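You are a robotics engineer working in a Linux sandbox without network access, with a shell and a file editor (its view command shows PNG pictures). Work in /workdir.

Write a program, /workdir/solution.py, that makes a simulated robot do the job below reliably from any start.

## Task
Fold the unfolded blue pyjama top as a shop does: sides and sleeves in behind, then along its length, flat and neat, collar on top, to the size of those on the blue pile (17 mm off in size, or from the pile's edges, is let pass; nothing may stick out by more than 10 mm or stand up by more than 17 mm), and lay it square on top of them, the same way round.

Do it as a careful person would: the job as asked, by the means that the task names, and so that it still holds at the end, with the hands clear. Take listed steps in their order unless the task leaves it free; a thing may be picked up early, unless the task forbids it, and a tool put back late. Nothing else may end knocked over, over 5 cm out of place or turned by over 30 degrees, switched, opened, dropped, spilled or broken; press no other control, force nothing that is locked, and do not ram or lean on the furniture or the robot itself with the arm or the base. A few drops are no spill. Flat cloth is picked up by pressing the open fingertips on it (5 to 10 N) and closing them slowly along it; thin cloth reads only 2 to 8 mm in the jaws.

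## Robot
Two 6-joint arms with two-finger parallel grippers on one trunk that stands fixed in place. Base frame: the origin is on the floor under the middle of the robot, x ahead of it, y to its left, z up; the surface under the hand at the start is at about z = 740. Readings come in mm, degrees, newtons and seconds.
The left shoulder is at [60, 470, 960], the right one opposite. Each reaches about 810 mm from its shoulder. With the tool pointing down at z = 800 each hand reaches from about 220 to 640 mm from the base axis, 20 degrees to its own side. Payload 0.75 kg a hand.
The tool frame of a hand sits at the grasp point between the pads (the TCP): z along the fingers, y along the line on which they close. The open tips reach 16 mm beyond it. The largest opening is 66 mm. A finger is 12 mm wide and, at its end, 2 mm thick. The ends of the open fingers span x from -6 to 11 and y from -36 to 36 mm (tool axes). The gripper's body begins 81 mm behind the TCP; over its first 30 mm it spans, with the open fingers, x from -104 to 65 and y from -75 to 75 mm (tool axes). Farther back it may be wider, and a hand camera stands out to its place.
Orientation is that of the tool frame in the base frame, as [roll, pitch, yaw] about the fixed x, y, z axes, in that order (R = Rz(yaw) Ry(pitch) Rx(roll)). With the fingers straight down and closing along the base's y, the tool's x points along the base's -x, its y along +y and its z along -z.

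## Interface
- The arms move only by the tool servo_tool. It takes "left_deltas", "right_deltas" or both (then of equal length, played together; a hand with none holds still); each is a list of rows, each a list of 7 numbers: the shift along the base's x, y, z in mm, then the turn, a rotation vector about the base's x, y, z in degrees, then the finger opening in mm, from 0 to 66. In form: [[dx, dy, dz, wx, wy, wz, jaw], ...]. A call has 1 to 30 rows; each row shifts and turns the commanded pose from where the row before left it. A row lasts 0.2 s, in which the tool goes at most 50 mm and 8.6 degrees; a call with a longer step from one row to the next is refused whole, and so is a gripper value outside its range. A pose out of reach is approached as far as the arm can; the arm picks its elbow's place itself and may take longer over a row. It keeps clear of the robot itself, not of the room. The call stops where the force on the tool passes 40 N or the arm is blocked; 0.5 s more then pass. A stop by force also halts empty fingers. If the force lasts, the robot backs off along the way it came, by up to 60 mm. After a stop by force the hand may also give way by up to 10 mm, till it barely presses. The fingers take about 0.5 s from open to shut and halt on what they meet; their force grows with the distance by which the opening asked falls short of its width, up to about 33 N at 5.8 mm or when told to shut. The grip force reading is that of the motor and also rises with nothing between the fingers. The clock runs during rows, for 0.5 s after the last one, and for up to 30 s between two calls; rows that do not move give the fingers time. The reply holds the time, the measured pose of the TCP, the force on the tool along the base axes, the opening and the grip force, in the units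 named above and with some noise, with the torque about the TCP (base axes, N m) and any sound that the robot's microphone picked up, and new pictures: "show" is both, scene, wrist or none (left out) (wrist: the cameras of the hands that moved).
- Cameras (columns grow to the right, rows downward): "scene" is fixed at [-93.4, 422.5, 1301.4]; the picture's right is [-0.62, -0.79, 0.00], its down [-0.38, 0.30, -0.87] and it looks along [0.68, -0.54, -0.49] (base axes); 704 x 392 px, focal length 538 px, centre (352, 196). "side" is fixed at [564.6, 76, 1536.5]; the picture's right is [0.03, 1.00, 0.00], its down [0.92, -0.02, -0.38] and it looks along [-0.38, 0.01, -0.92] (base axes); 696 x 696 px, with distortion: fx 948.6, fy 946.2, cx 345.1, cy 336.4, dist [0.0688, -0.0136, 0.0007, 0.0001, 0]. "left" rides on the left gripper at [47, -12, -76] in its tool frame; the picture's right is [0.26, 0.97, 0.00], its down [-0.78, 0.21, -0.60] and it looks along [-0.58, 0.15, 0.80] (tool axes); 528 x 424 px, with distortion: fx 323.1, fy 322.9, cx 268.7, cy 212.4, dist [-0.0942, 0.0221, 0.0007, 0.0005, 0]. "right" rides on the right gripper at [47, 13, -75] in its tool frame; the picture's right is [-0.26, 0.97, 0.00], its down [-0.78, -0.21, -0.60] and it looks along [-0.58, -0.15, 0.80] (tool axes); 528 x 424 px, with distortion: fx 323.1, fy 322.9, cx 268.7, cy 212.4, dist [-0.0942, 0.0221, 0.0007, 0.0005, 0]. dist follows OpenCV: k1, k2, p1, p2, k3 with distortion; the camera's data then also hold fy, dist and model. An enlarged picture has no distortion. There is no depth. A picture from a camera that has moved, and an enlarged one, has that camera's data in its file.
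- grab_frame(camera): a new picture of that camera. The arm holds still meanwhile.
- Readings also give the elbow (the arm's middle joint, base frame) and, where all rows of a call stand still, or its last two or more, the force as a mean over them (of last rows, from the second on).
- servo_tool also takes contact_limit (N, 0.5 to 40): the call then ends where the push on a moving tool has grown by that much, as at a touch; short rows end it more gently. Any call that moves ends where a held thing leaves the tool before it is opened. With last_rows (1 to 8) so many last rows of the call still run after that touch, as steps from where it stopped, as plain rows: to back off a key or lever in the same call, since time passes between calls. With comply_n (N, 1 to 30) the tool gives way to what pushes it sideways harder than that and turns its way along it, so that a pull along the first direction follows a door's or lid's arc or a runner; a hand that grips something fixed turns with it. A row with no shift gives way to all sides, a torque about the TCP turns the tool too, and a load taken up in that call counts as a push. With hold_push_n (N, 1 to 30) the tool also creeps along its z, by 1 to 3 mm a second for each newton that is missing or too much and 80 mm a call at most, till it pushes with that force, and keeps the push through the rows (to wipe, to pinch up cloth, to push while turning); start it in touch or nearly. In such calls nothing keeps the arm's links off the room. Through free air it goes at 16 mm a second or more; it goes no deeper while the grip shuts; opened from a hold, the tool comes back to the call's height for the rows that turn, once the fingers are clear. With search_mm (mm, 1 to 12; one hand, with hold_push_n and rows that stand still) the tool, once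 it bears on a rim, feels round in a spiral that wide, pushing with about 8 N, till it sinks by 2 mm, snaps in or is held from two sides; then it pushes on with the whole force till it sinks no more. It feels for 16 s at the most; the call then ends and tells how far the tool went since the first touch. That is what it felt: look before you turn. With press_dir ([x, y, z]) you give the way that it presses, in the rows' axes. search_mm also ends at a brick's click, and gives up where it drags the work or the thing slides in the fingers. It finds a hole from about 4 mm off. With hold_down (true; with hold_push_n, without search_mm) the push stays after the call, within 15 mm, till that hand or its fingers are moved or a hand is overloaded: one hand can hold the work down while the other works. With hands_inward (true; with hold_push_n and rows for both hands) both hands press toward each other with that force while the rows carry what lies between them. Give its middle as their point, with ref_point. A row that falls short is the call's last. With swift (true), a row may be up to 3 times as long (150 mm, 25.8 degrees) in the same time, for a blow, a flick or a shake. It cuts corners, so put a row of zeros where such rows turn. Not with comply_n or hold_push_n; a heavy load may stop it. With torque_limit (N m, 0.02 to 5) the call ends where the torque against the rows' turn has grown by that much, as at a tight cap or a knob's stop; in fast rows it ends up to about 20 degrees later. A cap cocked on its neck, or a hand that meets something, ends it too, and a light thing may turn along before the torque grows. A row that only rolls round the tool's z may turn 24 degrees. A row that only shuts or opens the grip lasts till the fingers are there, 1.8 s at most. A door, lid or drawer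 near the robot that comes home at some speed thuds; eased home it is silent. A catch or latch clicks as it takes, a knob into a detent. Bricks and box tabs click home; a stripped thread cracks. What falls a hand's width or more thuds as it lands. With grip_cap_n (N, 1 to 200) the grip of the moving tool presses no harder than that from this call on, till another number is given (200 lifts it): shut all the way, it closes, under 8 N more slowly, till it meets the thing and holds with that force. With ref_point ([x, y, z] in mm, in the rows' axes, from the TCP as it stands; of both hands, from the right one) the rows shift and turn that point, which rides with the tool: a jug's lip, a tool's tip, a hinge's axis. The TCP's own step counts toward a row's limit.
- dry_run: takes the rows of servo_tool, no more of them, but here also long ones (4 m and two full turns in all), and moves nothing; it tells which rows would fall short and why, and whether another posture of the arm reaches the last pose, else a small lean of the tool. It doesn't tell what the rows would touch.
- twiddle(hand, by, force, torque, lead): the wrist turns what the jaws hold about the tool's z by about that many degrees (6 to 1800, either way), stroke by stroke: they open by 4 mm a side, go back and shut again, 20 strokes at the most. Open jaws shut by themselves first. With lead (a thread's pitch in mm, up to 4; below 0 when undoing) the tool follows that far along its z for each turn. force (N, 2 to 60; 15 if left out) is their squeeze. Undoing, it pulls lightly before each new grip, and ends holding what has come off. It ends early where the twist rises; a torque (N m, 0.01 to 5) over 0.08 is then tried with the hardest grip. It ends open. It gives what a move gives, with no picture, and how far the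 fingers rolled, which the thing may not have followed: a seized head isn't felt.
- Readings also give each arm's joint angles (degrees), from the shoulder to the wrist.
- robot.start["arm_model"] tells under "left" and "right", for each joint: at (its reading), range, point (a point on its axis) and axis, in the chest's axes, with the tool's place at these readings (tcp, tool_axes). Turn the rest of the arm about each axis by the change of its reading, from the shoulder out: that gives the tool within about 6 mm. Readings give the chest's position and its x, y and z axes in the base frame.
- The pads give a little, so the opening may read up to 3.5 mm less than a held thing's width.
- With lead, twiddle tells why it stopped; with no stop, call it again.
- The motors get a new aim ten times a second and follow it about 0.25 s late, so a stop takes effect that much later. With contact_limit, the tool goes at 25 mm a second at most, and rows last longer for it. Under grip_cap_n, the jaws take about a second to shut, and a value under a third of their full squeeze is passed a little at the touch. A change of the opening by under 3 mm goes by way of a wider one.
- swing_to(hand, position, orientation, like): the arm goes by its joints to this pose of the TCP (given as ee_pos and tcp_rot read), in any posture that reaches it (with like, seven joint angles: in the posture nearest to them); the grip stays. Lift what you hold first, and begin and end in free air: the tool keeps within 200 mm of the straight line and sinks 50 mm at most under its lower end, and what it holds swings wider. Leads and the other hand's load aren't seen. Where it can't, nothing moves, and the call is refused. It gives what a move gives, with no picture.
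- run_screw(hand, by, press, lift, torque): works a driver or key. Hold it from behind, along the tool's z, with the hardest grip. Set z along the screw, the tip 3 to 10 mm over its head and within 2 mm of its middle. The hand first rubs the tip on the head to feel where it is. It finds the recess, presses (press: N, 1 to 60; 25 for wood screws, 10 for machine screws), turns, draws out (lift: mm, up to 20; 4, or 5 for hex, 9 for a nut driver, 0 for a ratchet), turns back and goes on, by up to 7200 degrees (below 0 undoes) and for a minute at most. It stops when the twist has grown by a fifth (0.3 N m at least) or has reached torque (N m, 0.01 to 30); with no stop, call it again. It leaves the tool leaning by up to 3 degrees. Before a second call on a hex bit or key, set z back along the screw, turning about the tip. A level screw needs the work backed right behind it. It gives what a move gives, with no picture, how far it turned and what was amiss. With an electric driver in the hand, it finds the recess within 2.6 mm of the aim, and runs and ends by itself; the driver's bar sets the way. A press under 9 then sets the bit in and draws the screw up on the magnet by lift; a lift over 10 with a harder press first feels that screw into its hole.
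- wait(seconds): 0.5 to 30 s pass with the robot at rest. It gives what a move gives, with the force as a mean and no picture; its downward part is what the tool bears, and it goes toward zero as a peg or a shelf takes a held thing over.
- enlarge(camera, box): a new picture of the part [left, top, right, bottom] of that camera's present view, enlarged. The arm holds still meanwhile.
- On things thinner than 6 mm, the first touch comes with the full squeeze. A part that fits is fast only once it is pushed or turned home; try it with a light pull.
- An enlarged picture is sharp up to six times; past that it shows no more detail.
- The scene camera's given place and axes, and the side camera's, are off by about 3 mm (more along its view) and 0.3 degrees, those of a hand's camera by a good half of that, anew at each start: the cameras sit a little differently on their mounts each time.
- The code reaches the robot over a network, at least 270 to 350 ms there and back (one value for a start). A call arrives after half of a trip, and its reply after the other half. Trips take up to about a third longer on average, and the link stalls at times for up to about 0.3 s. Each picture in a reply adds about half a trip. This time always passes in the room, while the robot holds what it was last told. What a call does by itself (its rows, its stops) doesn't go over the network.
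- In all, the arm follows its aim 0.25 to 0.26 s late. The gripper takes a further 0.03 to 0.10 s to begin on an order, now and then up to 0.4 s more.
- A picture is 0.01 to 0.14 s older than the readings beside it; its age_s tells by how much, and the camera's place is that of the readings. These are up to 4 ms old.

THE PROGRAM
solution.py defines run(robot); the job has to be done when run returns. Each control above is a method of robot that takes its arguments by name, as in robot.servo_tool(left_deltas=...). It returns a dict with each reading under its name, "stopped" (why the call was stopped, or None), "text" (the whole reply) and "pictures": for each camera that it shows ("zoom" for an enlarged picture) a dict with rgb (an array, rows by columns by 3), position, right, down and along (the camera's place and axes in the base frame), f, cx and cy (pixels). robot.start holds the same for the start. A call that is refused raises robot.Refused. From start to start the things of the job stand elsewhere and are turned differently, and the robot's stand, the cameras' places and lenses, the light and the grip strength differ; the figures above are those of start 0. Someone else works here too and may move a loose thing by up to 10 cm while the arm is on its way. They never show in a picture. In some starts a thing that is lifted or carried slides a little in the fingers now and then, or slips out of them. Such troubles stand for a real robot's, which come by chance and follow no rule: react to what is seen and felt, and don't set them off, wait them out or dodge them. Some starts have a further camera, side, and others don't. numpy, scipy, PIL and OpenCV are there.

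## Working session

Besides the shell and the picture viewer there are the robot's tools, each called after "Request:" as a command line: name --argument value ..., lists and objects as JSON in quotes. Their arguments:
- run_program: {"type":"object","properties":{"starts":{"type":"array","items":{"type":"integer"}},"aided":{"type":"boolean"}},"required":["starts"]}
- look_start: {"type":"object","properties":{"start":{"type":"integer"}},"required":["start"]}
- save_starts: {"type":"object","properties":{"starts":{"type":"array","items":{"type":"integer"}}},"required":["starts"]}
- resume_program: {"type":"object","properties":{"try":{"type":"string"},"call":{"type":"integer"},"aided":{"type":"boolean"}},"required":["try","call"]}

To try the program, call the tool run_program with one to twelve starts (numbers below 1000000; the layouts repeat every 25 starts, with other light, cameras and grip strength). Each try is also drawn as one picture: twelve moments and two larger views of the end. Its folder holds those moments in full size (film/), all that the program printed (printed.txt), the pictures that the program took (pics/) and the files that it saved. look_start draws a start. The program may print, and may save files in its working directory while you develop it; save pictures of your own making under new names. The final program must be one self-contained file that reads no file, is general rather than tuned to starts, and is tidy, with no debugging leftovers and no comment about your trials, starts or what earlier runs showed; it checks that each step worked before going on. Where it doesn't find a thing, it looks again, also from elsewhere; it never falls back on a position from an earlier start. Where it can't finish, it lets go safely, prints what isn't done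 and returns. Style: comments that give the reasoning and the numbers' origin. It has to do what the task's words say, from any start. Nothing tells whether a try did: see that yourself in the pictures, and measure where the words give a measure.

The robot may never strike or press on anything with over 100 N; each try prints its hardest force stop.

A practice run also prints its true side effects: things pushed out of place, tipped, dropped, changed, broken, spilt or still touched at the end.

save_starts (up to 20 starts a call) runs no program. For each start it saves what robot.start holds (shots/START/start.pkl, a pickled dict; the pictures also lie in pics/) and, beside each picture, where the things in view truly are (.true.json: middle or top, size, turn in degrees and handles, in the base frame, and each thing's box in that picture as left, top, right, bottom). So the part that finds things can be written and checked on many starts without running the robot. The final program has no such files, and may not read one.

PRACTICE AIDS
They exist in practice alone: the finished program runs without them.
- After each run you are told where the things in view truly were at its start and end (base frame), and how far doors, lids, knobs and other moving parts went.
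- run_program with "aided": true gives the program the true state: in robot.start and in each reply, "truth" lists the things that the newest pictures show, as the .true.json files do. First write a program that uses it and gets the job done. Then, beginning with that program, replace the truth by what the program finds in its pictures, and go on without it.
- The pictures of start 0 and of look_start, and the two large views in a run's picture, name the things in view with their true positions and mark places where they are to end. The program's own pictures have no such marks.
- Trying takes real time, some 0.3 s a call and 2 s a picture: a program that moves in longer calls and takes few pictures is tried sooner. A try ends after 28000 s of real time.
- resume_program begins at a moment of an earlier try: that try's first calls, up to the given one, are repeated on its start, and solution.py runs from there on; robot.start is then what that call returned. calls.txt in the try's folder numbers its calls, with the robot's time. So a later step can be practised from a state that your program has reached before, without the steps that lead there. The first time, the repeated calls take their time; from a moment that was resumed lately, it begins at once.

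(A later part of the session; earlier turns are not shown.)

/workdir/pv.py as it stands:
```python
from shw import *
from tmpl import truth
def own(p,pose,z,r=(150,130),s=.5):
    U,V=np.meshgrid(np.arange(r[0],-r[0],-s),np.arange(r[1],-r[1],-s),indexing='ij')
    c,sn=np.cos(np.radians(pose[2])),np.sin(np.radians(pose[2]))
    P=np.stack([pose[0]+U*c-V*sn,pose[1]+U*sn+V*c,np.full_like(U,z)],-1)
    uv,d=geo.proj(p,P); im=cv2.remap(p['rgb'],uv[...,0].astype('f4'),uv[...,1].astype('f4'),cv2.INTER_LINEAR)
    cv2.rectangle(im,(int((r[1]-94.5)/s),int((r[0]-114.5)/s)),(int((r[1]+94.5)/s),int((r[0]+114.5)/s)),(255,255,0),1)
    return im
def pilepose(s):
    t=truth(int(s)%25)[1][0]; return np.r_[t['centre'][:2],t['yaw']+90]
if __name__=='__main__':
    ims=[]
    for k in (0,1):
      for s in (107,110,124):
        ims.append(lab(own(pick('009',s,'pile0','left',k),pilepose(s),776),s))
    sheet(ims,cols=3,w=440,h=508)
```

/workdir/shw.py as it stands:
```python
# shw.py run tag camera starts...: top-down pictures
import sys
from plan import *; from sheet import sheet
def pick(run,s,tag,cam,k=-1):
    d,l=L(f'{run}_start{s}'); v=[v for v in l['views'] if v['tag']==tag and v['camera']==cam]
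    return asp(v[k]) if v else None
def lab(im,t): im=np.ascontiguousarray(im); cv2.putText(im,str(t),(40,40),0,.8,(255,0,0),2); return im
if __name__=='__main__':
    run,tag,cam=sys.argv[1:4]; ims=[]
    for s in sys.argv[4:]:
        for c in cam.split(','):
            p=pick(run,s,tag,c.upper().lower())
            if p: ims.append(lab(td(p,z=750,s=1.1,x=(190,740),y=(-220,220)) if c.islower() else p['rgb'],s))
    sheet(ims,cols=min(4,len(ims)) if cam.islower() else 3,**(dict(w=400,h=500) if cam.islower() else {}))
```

```bash
cd /workdir && cat dev/p2_vision.py dev/p3_shapes.py
```

```text
# ---------------------------------------------------------------- seeing

class View:
    """A picture, the place of its camera, and the points where blue cloth borders on the table."""

    def __init__(self, picture, camera, arm=None):
        self.camera, self.arm = camera, arm
        self.rgb = picture["rgb"]
        self.lens = np.array([[picture["f"], 0, picture["cx"]], [0, picture.get("fy", picture["f"]), picture["cy"]],
                              [0, 0, 1.0]])
        self.dist = np.array(picture.get("dist", np.zeros(5)), float)
        self.given = (np.array(picture["position"], float),
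                      np.array([picture["right"], picture["down"], picture["along"]], float).T)
        if arm is not None:     # keep a hand camera's place in the tool's frame
            self.joints = arm.joints
            tcp, axes, _ = arm.forward(self.joints)
            self.given = (axes.T @ (self.given[0] - tcp), axes.T @ self.given[1])

    def segment(self, cast):
        """Sort the pixels; cast is the ratio of blue to red that this camera gives to white."""
        smooth = cv2.GaussianBlur(self.rgb.astype(np.float32), (0, 0), 0.9)
        red, blue = smooth[..., 0] * cast, smooth[..., 2]
        # The cloth has 1.73 times as much blue as red and the table as much of each; the
        # robot's black parts stay under 58 of 255.
        self.lit = smooth.max(axis=2) > 58
        self.cloth = cv2.morphologyEx(((blue > 1.32 * red) & self.lit).astype(np.uint8), cv2.MORPH_OPEN,
                                      np.ones((3, 3), np.uint8))
        self.bare = self.lit & (blue < 1.2 * red)
        contours = [c[:, 0] for c in cv2.findContours(self.cloth, cv2.RETR_LIST, cv2.CHAIN_APPROX_NONE)[0]
                    if len(c) > 60]
        pixels = np.vstack([c[::3] for c in contours] + [np.zeros((0, 2))]).astype(np.float32)
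        along = np.vstack([(np.roll(c, -3, 0) - np.roll(c, 3, 0))[::3] for c in contours] + [np.zeros((0, 2))])
        outward = np.c_[-along[:, 1], along[:, 0]] / np.maximum(np.linalg.norm(along, axis=1), 1e-6)[:, None]
        self.edge = self.outward = np.zeros((0, 3))
        if len(pixels) == 0:
            return
        # Across a true edge the surplus of blue falls to nothing while red rises; where a
        # finger hides the cloth, red falls too. The edge is where half of the surplus is gone.
        steps = np.arange(-4.0, 5.1, 1.0)
        probe = (pixels[:, None] + steps[:, None] * outward[:, None]).astype(np.float32)
        surplus, reds = (cv2.remap(layer, probe, None, cv2.INTER_LINEAR, borderValue=0) for layer in (blue - red, red))
        inside, outside = surplus[:, :2].mean(axis=1), surplus[:, -2:].mean(axis=1)
        good = (inside > 15) & (outside < 0.35 * inside)
        good &= (reds[:, -2:].min(axis=1) > 1.1 * reds[:, :2].mean(axis=1)) & (reds[:, 0] > 0)
        good &= reds.min(axis=1) > 0.55 * reds[:, 0]
        level = (surplus - outside[:, None]) / np.maximum(inside - outside, 1.0)[:, None]
        shift = steps[0] - 0.5 + np.clip(2.0 * level - 0.5, 0.0, 1.0).sum(axis=1)
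        if good.any():
            pixels = (pixels + shift[:, None] * outward)[good]
            self.edge = self.rays(pixels)
            self.outward = self.rays(pixels + outward[good]) - self.edge

    def rays(self, pixels):
        """Directions through pixels, in the camera's axes."""
        flat = cv2.undistortPoints(np.asarray(pixels, float).reshape(-1, 1, 2), self.lens, self.dist)[:, 0]
        return np.c_[flat, np.ones(len(flat))]

    def place(self, mount):
        """Put the camera where it truly is, given the error of its mount (a shift and a turn)."""
        self.origin, self.axes = self.given[0] + mount[:3], turn(mount[3:]) @ self.given[1]
        self.frame = np.eye(3)
        if self.arm is not None:
            self.tcp, self.frame, self.jacobian = self.arm.forward(self.joints + self.arm.offset)
            self.origin, self.axes = self.tcp + self.frame @ self.origin, self.frame @ self.axes

    def on_plane(self, rays, height):
        """Where rays meet a level plane, and their course for each mm of height."""
        ways = rays @ self.axes.T
        drift = ways / np.minimum(ways[:, 2:], -1e-3)
        return self.origin + drift * (height - self.origin[2]), drift

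    def sample(self, layer, points):
        """A layer of the picture at points of the room; 0 where they are out of view."""
        local = (points - self.origin) @ self.axes
        depth = np.maximum(local[..., 2], 1e-3)
        x, y = local[..., 0] / depth, local[..., 1] / depth
        r2 = np.minimum(x * x + y * y, 4.0)
        k1, k2, p1, p2, _ = self.dist
        grow = 1 + k1 * r2 + k2 * r2 * r2
        u = self.lens[0, 0] * (x * grow + 2 * p1 * x * y + p2 * (r2 + 2 * x * x)) + self.lens[0, 2]
        v = self.lens[1, 1] * (y * grow + 2 * p2 * x * y + p1 * (r2 + 2 * y * y)) + self.lens[1, 2]
        grid = np.clip(np.stack([u, v], axis=-1), -9.0, 9999.0).astype(np.float32)
        grid[r2 >= 4.0] = -9.0
        return cv2.remap(layer, grid, None, cv2.INTER_LINEAR, borderValue=0)


def place_points(points, pose):
    """Points of a thing's own frame in the base frame; pose is x, y and the turn in degrees."""
    points = np.array(points, float)
    points[..., :2] = points[..., :2] @ turn(pose[2] * UP)[:2, :2].T + pose[:2]
    return points


def own_points(points, pose):
    return (np.asarray(points, float)[..., :2] - pose[:2]) @ turn(pose[2] * UP)[:2, :2]


def nearest_side(ground, drift, outward, polygon, use=None):
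    """For each ray the nearest side of an anticlockwise polygon that faces the same way as its edge.

    A ray meets the table at ground and lies drift farther on for each mm of height.
    Gives the side, how far along it the ray passes, its outward normal and the distance.
    """
    sides = np.roll(polygon, -1, axis=0) - polygon
    heights, sides = polygon[:, 2] + sides[:, 2] / 2, sides[:, :2]
    normals = np.c_[sides[:, 1], -sides[:, 0]] / np.linalg.norm(sides, axis=1)[:, None]
    offsets = ground[:, None] + drift[:, None] * heights[:, None] - polygon[:, :2]
    share = np.clip((offsets * sides).sum(axis=2) / (sides * sides).sum(axis=1), 0.0, 1.0)
    distance = np.linalg.norm(offsets - share[..., None] * sides, axis=2)
    distance[outward @ normals.T < 0.7 * np.linalg.norm(outward, axis=1)[:, None]] = 1e4
    if use is not None:
        distance[:, ~use] = 1e4
    side, each = distance.argmin(axis=1), np.arange(len(ground))
    return side, share[each, side], normals[side], distance[each, side]


class Eyes:
    """Takes pictures and fits outlines to them, and with the outlines the errors of arms and cameras."""

    # How far off each thing may be: a joint's reading in degrees, a camera's mount in mm and degrees.
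    JOINT_SPREAD = [1.0, 0.8, 1.0, 2.5, 2.0, 2.0]
    HAND_MOUNT_SPREAD = [1.5, 1.5, 1.5, 0.25, 0.25, 0.25]
    FIXED_MOUNT_SPREAD = [3.0, 3.0, 5.0, 0.3, 0.3, 0.3]

    def __init__(self, start, arms):
        self.arms = arms
        self.cameras = list(start["pictures"])
        self.slots, spread = {}, []
        for key, values in ([((name, "joints"), self.JOINT_SPREAD) for name in arms]
                            + [((c, "mount"), self.HAND_MOUNT_SPREAD if c in arms else self.FIXED_MOUNT_SPREAD)
                               for c in self.cameras] + [("table", [2.0])]):
            self.slots[key] = slice(len(spread), len(spread) + len(values))
            spread += values
        self.errors = np.zeros(len(spread))
        self.certainty = np.diag(np.array(spread) ** -2.0)
        self.cast = {}
        for camera, picture in start["pictures"].items():      # the white table is the reddest thing in view
            pixels = cv2.GaussianBlur(picture["rgb"].astype(np.float32), (0, 0), 1.5).reshape(-1, 3)
            grey = pixels[np.abs(np.log((pixels[:, 2] + 1) / (pixels[:, 0] + 1))) < 0.3]
            white = grey[grey[:, 0] > np.percentile(grey[:, 0], 93)]
            self.cast[camera] = float(np.median(white[:, 2] / white[:, 0]))

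    @property
    def table(self):
        return 740.0 + float(self.errors[self.slots["table"]][0])

    def views(self, reply):
        found = []
        for camera, picture in reply["pictures"].items():
            view = View(picture, camera, self.arms.get(camera))
            view.segment(self.cast[camera])
            found.append(view)
        self.place(found)
        return found

    def place(self, views):
        for name, arm in self.arms.items():
            arm.offset = self.errors[self.slots[name, "joints"]].copy()
        for view in views:
            view.place(self.errors[self.slots[view.camera, "mount"]])

    def plan(self, views, points):
        """For a grid of points: 1 where the views show cloth, -1 where bare table, 0 where neither."""
        votes = sum(v.sample(v.cloth.astype(np.float32) - v.bare, points) for v in views)
        return np.clip(votes, -1.0, 1.0)

    def fit(self, views, outline, guess, spread, gates=(25, 12, 6, 4, 3), calibrate=False, use=None):
        """Fit the numbers of outline(numbers), corners with their heights over the table, to the views' edges.

        Gauss-Newton; edge points farther off than the gate of a round are left out.
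        With calibrate, the errors of arms and cameras are fitted along and kept.
        Gives the numbers, their standard errors and the edge points that were matched.
        """
        guess, count = np.array(guess, float), len(self.errors)
        numbers, known = guess.copy(), self.errors.copy()
        free = slice(0 if calibrate else count, None)
        for gate in gates:
            self.place(views)
            polygon = outline(numbers)
            moves = np.stack([(outline(numbers + 0.01 * e) - polygon) / 0.01 for e in np.eye(len(numbers))], axis=-1)
            normal = np.diag(np.r_[np.zeros(count), np.array(spread, float) ** -2.0])
            normal[:count, :count] = self.certainty
            pull = normal @ np.r_[known - self.errors, guess - numbers]
            matched = [np.zeros((0, 4))]
            for view in views:
                ground, drift = view.on_plane(view.edge, self.table)
                outward = view.on_plane(view.edge + view.outward, self.table)[0] - ground
                side, share, n, distance = nearest_side(ground[:, :2], drift[:, :2], outward[:, :2], polygon, use)
                near = distance < gate
                if near.sum() < 5:
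                    continue
                ground, drift, outward, side, share, n = (a[near] for a in (ground, drift, outward, side, share, n))
                after = (side + 1) % len(polygon)
                points = ground + drift * (polygon[side, 2] * (1 - share) + polygon[after, 2] * share)[:, None]
                miss = ((points - polygon[side])[:, :2] * n).sum(axis=1)
                # How the miss changes when the ray is shifted, then when the camera is shifted and turned.
                slope = np.c_[n, -(n * drift[:, :2]).sum(axis=1)]
                rows = np.zeros((len(miss), len(pull)))
                twist = np.radians(np.cross(points - view.origin, slope))
                rows[:, self.slots[view.camera, "mount"]] = np.c_[slope @ view.frame, twist @ view.frame]
                if view.arm is not None:
                    twist = np.radians(np.cross(points - view.tcp, slope))
                    rows[:, self.slots[view.camera, "joints"]] = np.c_[slope, twist] @ view.jacobian
                rows[:, self.slots["table"]] = -slope[:, 2:]
                moved = moves[side] * (1 - share)[:, None, None] + moves[after] * share[:, None, None]
                rows[:, count:] = -(moved * slope[..., None]).sum(axis=1)
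                # A point is good to about a pixel, and to the cloth's thickness where seen at a slant. Its
                # neighbours share its error, so a picture counts as no more than 40 independent points.
                error2 = 0.5 + (outward * outward).sum(axis=1) * 0.5 + 2.0 * slope[:, 2] ** 2
                weight = (1 - (distance[near] / gate) ** 2) ** 2 / error2 * min(0.4, 40.0 / len(miss))
                normal += rows.T @ (rows * weight[:, None])
                pull -= rows.T @ (miss * weight)
                matched.append(np.c_[points[:, :2], side, miss])
            covariance = np.linalg.inv(normal[free, free])
            step = covariance @ pull[free]
            numbers += step[-len(numbers):]
            if calibrate:
                self.errors += step[:count]
        if calibrate:
            self.certainty = np.linalg.inv(covariance[:count, :count])
        self.place(views)
        return numbers, np.sqrt(np.diag(covariance))[-len(numbers):], np.vstack(matched)


# ---------------------------------------------------------------- the top's shape

# The left half of a short-sleeved top, in its own frame: the origin is the middle of the hem and
# the collar lies toward -x. Hem corner, armpit, the cuff's two ends (the outer one is blunt),
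# shoulder, the collar's foot and tip, and the neckline. The fit scales it to the top that is seen.
HALF_TOP = np.array([(0, 166), (-263, 166), (-247, 202.5), (-339, 260), (-348, 251), (-381, 196.5), (-410, 140),
                     (-440, 64), (-451, 53), (-438, 32), (-434, 0)], float)
FLAT_HEIGHT = 4.0       # of the flat top's edge over the table


def top_outline(numbers):
    """numbers: x, y, turn, and by how many percent the top is longer and wider than HALF_TOP."""
    whole = np.vstack([HALF_TOP, HALF_TOP[-2::-1] * [1, -1]])
    return place_points(np.c_[whole * (1 + numbers[3:5] / 100.0), np.full(len(whole), FLAT_HEIGHT)], numbers)


def table_grid(height, cell, x=(100.0, 800.0), y=(-560.0, 720.0)):
    xs, ys = np.meshgrid(np.arange(*x, cell), np.arange(*y, cell), indexing="ij")
    return np.dstack([xs, ys, np.full_like(xs, height)])


def search(eyes, views, outline, ignore=None, turns=range(-180, 180, 5)):
    """A rough pose of an outline: it is slid and turned over the plan of the table.

    Cloth counts for a pose just inside the outline and against it just outside; the
    middle is left out, as a print may be white. Cloth within the polygon ignore is left out too.
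    """
    cell, reach, band = 8.0, 44, np.ones((9, 9), np.uint8)
    grid = table_grid(eyes.table + outline[:, 2].mean(), cell)
    plan = eyes.plan(views, grid)
    if ignore is not None:
        cv2.fillPoly(plan, [np.round((ignore[:, :2] - grid[0, 0, :2]) / cell)[:, ::-1].astype(np.int32)], 0.0)
    plan, middle = np.pad(plan, reach), (outline.max(axis=0) + outline.min(axis=0)) / 2
    best = (-np.inf, None)
    for angle in turns:
        origin = -place_points(middle, [0, 0, angle])[:2]
        corners = place_points(outline, [*origin, angle])[:, 1::-1] / cell + reach
        shape = cv2.fillPoly(np.zeros((2 * reach + 1,) * 2, np.float32), [np.round(corners).astype(np.int32)], 1.0)
        score = cv2.matchTemplate(plan, 2 * shape - cv2.erode(shape, band) - cv2.dilate(shape, band), cv2.TM_CCORR)
        row, column = np.unravel_index(score.argmax(), score.shape)
        if score[row, column] > best[0]:
            best = (score[row, column], np.r_[grid[row, column, :2] + origin, angle])
    return best[1]


def marks_along(outline):
    """Points every 5 mm or so along an anticlockwise outline, and the outward direction at each."""
    marks, normals = [], []
    for start, end in zip(outline, np.roll(outline, -1, axis=0)):
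        count, normal = int(np.linalg.norm(end - start) / 5.0) + 1, np.cross(end - start, UP)
        marks.append(np.linspace(start, end, count, endpoint=False))
        normals.append(np.tile(normal / np.linalg.norm(normal), (count, 1)))
    return np.vstack(marks), np.vstack(normals)


def coverage(outline, matched):
    """The share of an outline's length along which edge points were found."""
    if len(matched) == 0:
        return 0.0
    marks = marks_along(outline)[0]
    return float((np.linalg.norm(marks[:, None, :2] - matched[:, :2], axis=2).min(axis=1) < 8.0).mean())


def misplaced(eyes, views, outline):
    """The share of the probes in view, 12 mm inside and outside an outline, that show table for cloth or cloth for table.

    It is next to nothing for a flat thing in its place, and a sixth or more once that has moved by 20 mm.
    """
    marks, normals = marks_along(outline + eyes.table * UP)
    votes = eyes.plan(views, np.stack([marks - 12.0 * normals, marks + 12.0 * normals])) * [[1], [-1]]
    return float((votes < -0.5).sum() / max(20, (np.abs(votes) > 0.5).sum()))


ROLL_HEIGHT = 11.0      # a fold rolls to about twice this height, and is widest half-way up


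def shoulder_line(half_width):
    """How far from the hem the shoulder's edge lies at this distance from the middle."""
    return float(np.interp(half_width, HALF_TOP[7:4:-1, 1], HALF_TOP[7:4:-1, 0]))


def strip_outline(numbers):
    """The top with its sides folded in: x, y, turn, then the half-widths at hem, middle and shoulder, left and right."""
    halves = []
    for side, (hem, middle, shoulder) in ((1, numbers[3:6]), (-1, numbers[6:9])):
        half = np.array([(0, hem - 30, FLAT_HEIGHT), (0, hem, ROLL_HEIGHT), (-200, middle, ROLL_HEIGHT),
                         (shoulder_line(shoulder), shoulder, ROLL_HEIGHT)]
                        + [(u, v, FLAT_HEIGHT) for u, v in HALF_TOP[7:]])
        halves.append(half * [1, side, 1])
    return place_points(np.vstack([halves[0], halves[1][-2::-1]]), numbers)


def lower_outline(numbers):
    """The hem's end of that strip: x, y, turn, and the half-widths at the hem and 170 mm from it."""
    half = np.array([(0, numbers[3] - 30, FLAT_HEIGHT), (0, numbers[3], ROLL_HEIGHT), (-170, numbers[4], ROLL_HEIGHT)])
    return place_points(np.vstack([half, half[::-1] * [1, -1, 1]]), numbers)


def packet_outline(numbers, base=0.0):
    """A folded top, its collar toward +x: x, y and turn of its middle, length and width."""
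    end, side = numbers[3] / 2, numbers[4] / 2
    tip = HALF_TOP[:, 0].min()
    half = np.array([(end + tip - u, v, 14.0) for u, v in HALF_TOP[:6:-1]]
                    + [(end + tip - shoulder_line(side), side, 18.0), (-end + 12, side, 18.0), (-end, side - 25, 16.0)])
    return place_points(np.vstack([half, half[:0:-1] * [1, -1, 1]]) + base * UP, numbers)


def collar_outline(numbers):
    """The collar's end of a folded top, which lies on the table: x, y and turn of the neckline's middle, half-width."""
    neck, side = HALF_TOP[-1, 0], numbers[3]
    half = np.array([(neck - u, v, 5.0) for u, v in HALF_TOP[:6:-1]]
                    + [(neck - shoulder_line(side), side, 8.0), (-32, side, 12.0)])
    return place_points(np.vstack([half, half[:0:-1] * [1, -1, 1]]), numbers)


PILE_HEIGHT = 42.0      # two folded tops
# The left half of a top on the pile, seen from above: neckline, collar, shoulder, side and fold.
HALF_FOLDED = np.array([(96, 0), (99, 28), (108, 51), (97, 61), (88, 88), (-98, 88), (-109, 72), (-114, 35)], float)


def pile_outline(numbers):
    """numbers: x, y and turn of the upper top, its collar toward +x, and by how many percent it is larger."""
    whole = np.vstack([HALF_FOLDED, HALF_FOLDED[:0:-1] * [1, -1]]) * (1 + numbers[3] / 100.0)
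    return place_points(np.c_[whole, np.full(len(whole), PILE_HEIGHT - 8.0)], numbers)
```

```bash
cd /workdir && cat st.py ev.py sh.py; python3 st.py 021; for s in 552 553 555 556 558 566; do echo == $s; grep -E "^(strip|hem |packet|collar|  left|  pile mis|outermost|placed|squared|  misplaced)|STOP|Trouble|Stopped" runs/021_start$s/log.txt | cut -c1-170; done
```

```text
# st.py run: one line a start
import sys,glob,pickle,re,numpy as np
from ev import num
run=sys.argv[1]
for d in sorted(glob.glob(f'runs/{run}_start*'),key=lambda d:int(d.split('start')[1])):
    s=d.split('start')[1]; txt=open(d+'/log.txt').read(); l=pickle.load(open(d+'/log.pkl','rb')); T={}
    for n,g,t in l['truths']:
        if t['name'].startswith('unf') and 'own_corners' in t: T[g]=t
    gaps=[','.join(re.findall(r'gap=([0-9.]+)',x)) for x in txt.split('\n') if len(x.split())>4 and x[0]=='#' and x.split()[4] in('close','hang')]
    o=f"{s} g {' '.join(gaps)}"
    st=num(run,s,'strip'); pk=num(run,s,'packet'); pl=num(run,s,'placed')
    if st is not None: o+=f' | st {st[2:].round().astype(int)}'
    if 'survey2' in T and pk is not None:
        t=T['survey2']; oc=np.array(t['own_corners']); h=oc[:2,:2].mean(0); u=np.array([np.cos(np.radians(pk[2])),np.sin(np.radians(pk[2]))]); nk=np.array(t['neck'][:2])-h
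        o+=f" | pk {pk[3]:.0f}x{pk[4]:.0f} nk {nk@u:.0f},{nk@[-u[1],u[0]]:.0f} top {t['top_z']:.0f}"
    if pl is not None: o+=f" | pl {pl.round().astype(int)} top "+' '.join(f"{k[2:] if k[:2]=='t_' else ''}{T[k]['top_z']:.0f}" for k in T if k=='pile1' or k[:2]=='t_')
    P=[t for n,g,t in l['truths'] if t['name'].startswith('folded') and t['centre'][2]>765]
    if P: o+=f" pile {np.linalg.norm(np.subtract(P[-1]['centre'],P[0]['centre'])):.0f}"
    if 'Traceback' in txt or 'STOP' in txt: o+=' !! '+txt.strip().split('\n')[-1][:90]
    print(re.sub(r'\[ +','[',re.sub(' +',' ',o)))
# ev.py run starts: packet on the table and on the pile, top-down in their own frames
from pv import *
import re
def num(run,s,word):
    ls=[l for l in open(f'runs/{run}_start{s}/log.txt') if l.startswith(word+' [')]
    return np.array(ls[-1][ls[-1].index('[')+1:ls[-1].index(']')].split(),float) if ls else None
def truepile(run,s):
    d,l=L(f'{run}_start{s}'); t=[t for n,g,t in l['truths'] if t['name'].startswith('folded') and t['centre'][2]>765]
    return np.r_[t[-1]['centre'][:2],t[-1]['yaw']+90] if t else pilepose(s)
if __name__=='__main__':
    run=sys.argv[1]; a=[]; b=[]
    for s in sys.argv[2:]:
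        p=pick(run,s,'pile1','left'); q=pick(run,s,'survey2','left'); pk=num(run,s,'packet')
        if p is None: continue
        a.append(lab(own(q,pk,765,r=(160,135)),s)); b.append(lab(own(p,truepile(run,s),800,r=(160,135)),s))
    n=min(5,len(a)); ims=[]
    for i in range(0,len(a),n):
        for r in (a,b): ims+=r[i:i+n]+[np.zeros((9,9,3),'u1')]*(n-len(r[i:i+n]))
    sheet(ims,cols=n,w=300,h=355)
# sh.py run starts: hem middle / shoulder middle / neck through the carry, in the packet's or pile's frame
from ev import *
np.set_printoptions(precision=0,suppress=True,linewidth=200)
def fr(p,pose):
    c,s=np.cos(np.radians(pose[2])),np.sin(np.radians(pose[2])); p=np.array(p,float); d=p[...,:2]-pose[:2]
    return np.stack([d[...,0]*c+d[...,1]*s,-d[...,0]*s+d[...,1]*c,p[...,2]-740],-1)
run=sys.argv[1]
for s in sys.argv[2:]:
    d,l=L(f'{run}_start{s}'); pk=num(run,s,'packet'); pl=truepile(run,s); seen=None; print(s)
    for n,g,t in l['truths']:
        if t['name'].startswith('unf') and 'own_corners' in t:
            if g=='survey2': seen=pk
            if g=='bring': seen=pl
            if seen is not None:
                oc=fr(t['own_corners'],seen); print(' ',n,g.ljust(8),*oc,'| hem',oc[:2].mean(0),'sh',oc[2:].mean(0),'nk',fr(t['neck'],seen))
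550 g 1.6,2.7 0.0 0.0 pile 0 !! <run_path>.Trouble: a sleeve could not be picked up
551 g pile 0 !! <run_path>.Trouble: the unfolded top is not to be seen lying flat
552 g 2.6,2.5 3.4,3.6 8.7 7.7 | st [-1 81 81 86 84 81 94] | pk 228x174 nk 48,6 top 777 | pl [17 14 7 225 180] top 827 0822 1821 2821 3821 pile 21
553 g 2.5,2.2 3.2,4.0 9.0 8.3 | st [-2 90 82 92 74 81 94] | pk 231x176 nk 51,-6 top 788 | pl [-12 -1 -3 233 179] top 829 0822 1819 2819 3819 pile 0
555 g 2.6,2.8 3.3,3.9 8.1 7.3 | st [-1 86 84 92 72 80 88] | pk 225x178 nk 41,-12 top 780 | pl [11 0 -2 210 185] top 1114 0859 1855 2853 3852 pile 2
556 g 2.9,2.2 4.2,4.5 8.3 7.5 | st [-2 87 84 86 92 89 94] | pk 224x188 nk 32,1 top 779 pile 0 !! <run_path>.Stopped: a move was stopped: stopped in row 3 (left hand): the arm was blocked;
558 g 2.4,2.8 3.1,3.8 9.4 9.1 | st [-2 86 86 91 81 81 92] | pk 233x184 nk 44,-13 top 776 | pl [8 -2 6 223 182] top 823 0816 1816 2816 3816 pile 0
561 g pile 0 !! <run_path>.Trouble: the unfolded top is not to be seen lying flat
563 g 2.4,1.8 0.7 0.0 pile 0 !! <run_path>.Trouble: a sleeve could not be picked up
566 g 2.6,2.9 3.2,4.3 9.3 8.1 | st [0 86 84 92 80 82 92] | pk 230x190 nk 41,-9 top 777 | pl [4 2 4 228 189] top 822 0820 1818 2818 3818 pile 11
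569 g pile 0 !! <run_path>.Trouble: the unfolded top is not to be seen lying flat
573 g pile 0 !! <run_path>.Trouble: the unfolded top is not to be seen lying flat
== 552
  misplaced 0.040372670807453416
  misplaced 0.03343465045592705
  misplaced 0.06748466257668712
  misplaced 0.15436241610738255
  misplaced 0.14988814317673377
squared [705.1 -26.6  -0.3   0.    0. ] [706. -25.   0.   0.   0.]
outermost [(-358.8965517241379, 90.0), (-346.0, 90.0)]
strip [708.6 -26.9  -0.6  80.7  81.4  85.9  83.8  80.7  93.8]
hem [527.4 -36.6  -3.3  81.   83. ] [537.6 -26.2  -0.6  82.2  81.1] 244
packet [451.8 -29.8  -1.8 231.6 172.7]
collar [26.6 13.5  1.2 89.4]
packet [453.3 -34.6  -5.6 228.5 174. ]
collar2 [31.3  0.5 -3.8 90.7]
  misplaced 0.009708737864077669
  left below 0.0 1.0
  pile misplaced 0.0
placed [ 17.4  14.5   7.4 224.6 179.8] cov 0.8375 0.013289036544850499
== 553
  misplaced 0.03980099502487562
  misplaced 0.014466546112115732
squared [704.8 -52.3  -0.2  -0.1  -0.1] [706.  -50.    0.   -0.1  -0.1]
outermost [(-376.0, 94.0), (-344.0, 94.0)]
strip [707.  -62.9  -1.9  90.3  82.5  92.   73.9  81.2  93.5]
hem [526.7 -62.8  -2.3  80.8  84. ] [536.2 -52.3  -1.9  82.1  81.9] 269
packet [457.5 -62.9  -3.1 229.7 173.5]
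packet [540.2 -63.6 -15.3 228.8 174.7]
collar [114.  -15.5  -8.4  88.4]
packet [540.5 -64.5 -15.4 230.6 175.5]
collar2 [114.8 -16.2  -8.1  88.9]
  misplaced 0.0
  left below 0.0 0.625
  pile misplaced 0.027777777777777776
placed [-12.   -0.8  -3.4 233.1 178.9] cov 0.7073170731707317 0.011363636363636364
== 555
  misplaced 0.026804123711340205
  misplaced 0.02030456852791878
squared [703.6 -25.2   0.2   0.2  -0.3] [706.  -25.    0.    0.2  -0.3]
outermost [(-374.0, 94.0), (-364.0, 90.0)]
strip [705.7 -31.9  -1.   85.5  84.3  92.   72.3  79.7  87.8]
hem [533.1 -27.8   0.5  79.2  83.3] [534.8 -25.   -1.   78.9  82. ] 137
packet [450.2 -31.1  -1.5 221.4 175.6]
collar [15.8 -0.9 -3.  86.8]
packet [453.5 -31.8  -1.9 224.6 178.2]
collar2 [21.3 -1.4 -0.3 88.9]
  misplaced 0.009615384615384616
  left below 0.0 1.0
  pile misplaced 0.0
placed [ 10.7  -0.4  -1.6 210.5 185.1] cov 0.5379746835443038 0.17747440273037543
== 556
  misplaced 0.03818615751789976
  misplaced 0.04668304668304668
  misplaced 0.0872093023255814
squared [705.6 -54.6  -1.2   0.1   0.2] [706.  -50.    0.    0.1   0.2]
outermost [(-322.0, 90.0), (-322.0, 94.0)]
strip [707.9 -57.2  -1.9  86.8  84.3  85.7  91.7  89.4  93.5]
hem [532.7 -64.8  -2.8  89.8  89.7] [536.9 -53.1  -1.9  89.2  86.8] 272
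packet [445.  -60.6  -3.4 211.7 184.9]
packet [450.3 -59.7  -3.3 220.1 187.1]
collar [12.7  7.5  1.5 92.3]
packet [454.5 -61.5  -4.6 224.  187.7]
collar2 [20.2  4.  -0.9 95.6]
  misplaced 0.019417475728155338
  left below 0.0 1.0
  pile misplaced 0.0
#75 166.8s rt787 put_down open3 | l [400.7 479.4 838.8] e=[  1.5 -10.6 -25.9] F=[0.1 0.6 0.6] gap=49.9 STOP stopped in row 3 (left hand): the arm was blocked; the command
    raise Stopped("a move was stopped: " + reply["stopped"])
<run_path>.Stopped: a move was stopped: stopped in row 3 (left hand): the arm was blocked; the commanded pose is now the measured one
== 558
  misplaced 0.009259259259259259
  misplaced 0.004651162790697674
  misplaced 0.02819548872180451
squared [703.2 -43.7  -0.7  -0.2  -0. ] [706.  -42.2   0.   -0.2  -0. ]
outermost [(-364.0, 94.0), (-371.68, 94.0)]
strip [707.3 -47.9  -1.5  86.5  85.8  90.7  80.6  80.6  92.1]
hem [535.8 -38.4  -1.3  85.   87.4] [536.4 -41.7  -1.5  83.5  83.2] 228
packet [458.1 -38.1  -3.6 233.8 182.2]
collar [25.3 -6.5 -4.4 87.4]
packet [459.2 -37.3  -3.6 233.3 184.3]
collar2 [27.7 -2.6 -1.4 90. ]
  misplaced 0.04672897196261682
  left below 0.0 0.9791666666666666
  pile misplaced 0.13636363636363635
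placed [  7.8  -1.6   6.2 222.6 182.5] cov 0.8364779874213837 0.0035087719298245615
== 566
  misplaced 0.004987531172069825
  misplaced 0.005905511811023622
squared [705.6 -26.2  -0.2   0.2   0.2] [706.  -25.    0.    0.2   0.2]
outermost [(-322.0, 90.0), (-322.0, 90.0)]
strip [707.5 -28.1  -0.4  86.4  84.5  92.4  79.8  81.9  91.5]
hem [534.5 -35.5  -2.1  84.2  87.8] [536.5 -24.9  -0.4  83.1  83.2] 217
packet [456.3 -33.7  -3.5 230.6 188.3]
packet [456.8 -34.1  -3.8 232.1 188.7]
collar [23.3 -1.1 -1.  90.2]
packet [456.3 -34.5  -3.9 229.7 190. ]
collar2 [23.9 -1.6 -1.8 92.4]
  misplaced 0.01904761904761905
  left below 0.0 1.0
  pile misplaced 0.0
placed [  4.5   2.    3.9 228.3 188.8] cov 0.9878048780487805 0.003194888178913738
```

```bash
cd /workdir && python3 ev.py 021 552 553 555 558 566; cat pv.py sheet.py mos.py
```

```text
from shw import *
from tmpl import truth
def own(p,pose,z,r=(150,130),s=.5):
    U,V=np.meshgrid(np.arange(r[0],-r[0],-s),np.arange(r[1],-r[1],-s),indexing='ij')
    c,sn=np.cos(np.radians(pose[2])),np.sin(np.radians(pose[2]))
    P=np.stack([pose[0]+U*c-V*sn,pose[1]+U*sn+V*c,np.full_like(U,z)],-1)
    uv,d=geo.proj(p,P); im=cv2.remap(p['rgb'],uv[...,0].astype('f4'),uv[...,1].astype('f4'),cv2.INTER_LINEAR)
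    cv2.rectangle(im,(int((r[1]-94.5)/s),int((r[0]-114.5)/s)),(int((r[1]+94.5)/s),int((r[0]+114.5)/s)),(255,255,0),1)
    return im
def pilepose(s):
    t=truth(int(s)%25)[1][0]; return np.r_[t['centre'][:2],t['yaw']+90]
if __name__=='__main__':
    ims=[]
    for k in (0,1):
      for s in (107,110,124):
        ims.append(lab(own(pick('009',s,'pile0','left',k),pilepose(s),776),s))
    sheet(ims,cols=3,w=440,h=508)
import sys, cv2, numpy as np, glob
def sheet(files,out='pics/a.png',cols=3,w=528,h=424,gamma=0.75):
    ims=[]
    for f in files:
        im=cv2.imread(f) if isinstance(f,str) else f[:,:,::-1]
        k=min(w/im.shape[1],h/im.shape[0]); im=cv2.resize(im,None,fx=k,fy=k,interpolation=cv2.INTER_AREA if k<1 else cv2.INTER_CUBIC)
        im=(255*(im/255.)**gamma).astype(np.uint8)
        c=np.zeros((h,w,3),np.uint8); c[:im.shape[0],:im.shape[1]]=im[:h,:w]
        if isinstance(f,str): cv2.putText(c,f.split('/')[-1][:-4],(4,16),0,.55,(0,255,255),1)
        ims.append(c)
    while len(ims)%cols: ims.append(np.zeros((h,w,3),np.uint8))
    cv2.imwrite(out,np.vstack([np.hstack(ims[i:i+cols]) for i in range(0,len(ims),cols)]))
if __name__=='__main__':
    d=glob.glob(f'/workdir/runs/{sys.argv[1]}*')[0]
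    sheet([f for n in sys.argv[2:] for f in sorted(glob.glob(f'{d}/pics/{n}*.png'))])
# mos.py: top-down mosaic from all views of a tag (cloth wins over black)
from shw import *
def mosaic(run,s,tag,x=(190,740),y=(-170,170),z=752,sc=1.,cams=('side','left','right'),k=-1):
    d,l=L(f'{run}_start{s}'); vs=[v for v in l['views'] if v['tag']==tag]
    if not vs: return None
    out=None
    for c in cams:
        w=[v for v in vs if v['camera']==c]
        if not w: continue
        im=td(asp(w[k]),z=z,s=sc,x=x,y=y); ok=cv2.erode((cv2.GaussianBlur(im,(0,0),2).max(2)>62).astype('u1'),np.ones((5,5),'u1'))>0
        if out is None: out,have=im.copy(),ok
        else: out[ok&~have]=im[ok&~have]; have|=ok
    return out
if __name__=='__main__':
    run,tag=sys.argv[1:3]; ims=[]
    for s in sys.argv[3:]:
        m=mosaic(run,s,tag,cams=('left','right','side'))
        if m is not None: ims.append(lab(m,s))
    sheet(ims,cols=min(6,len(ims)),w=300,h=485)
```

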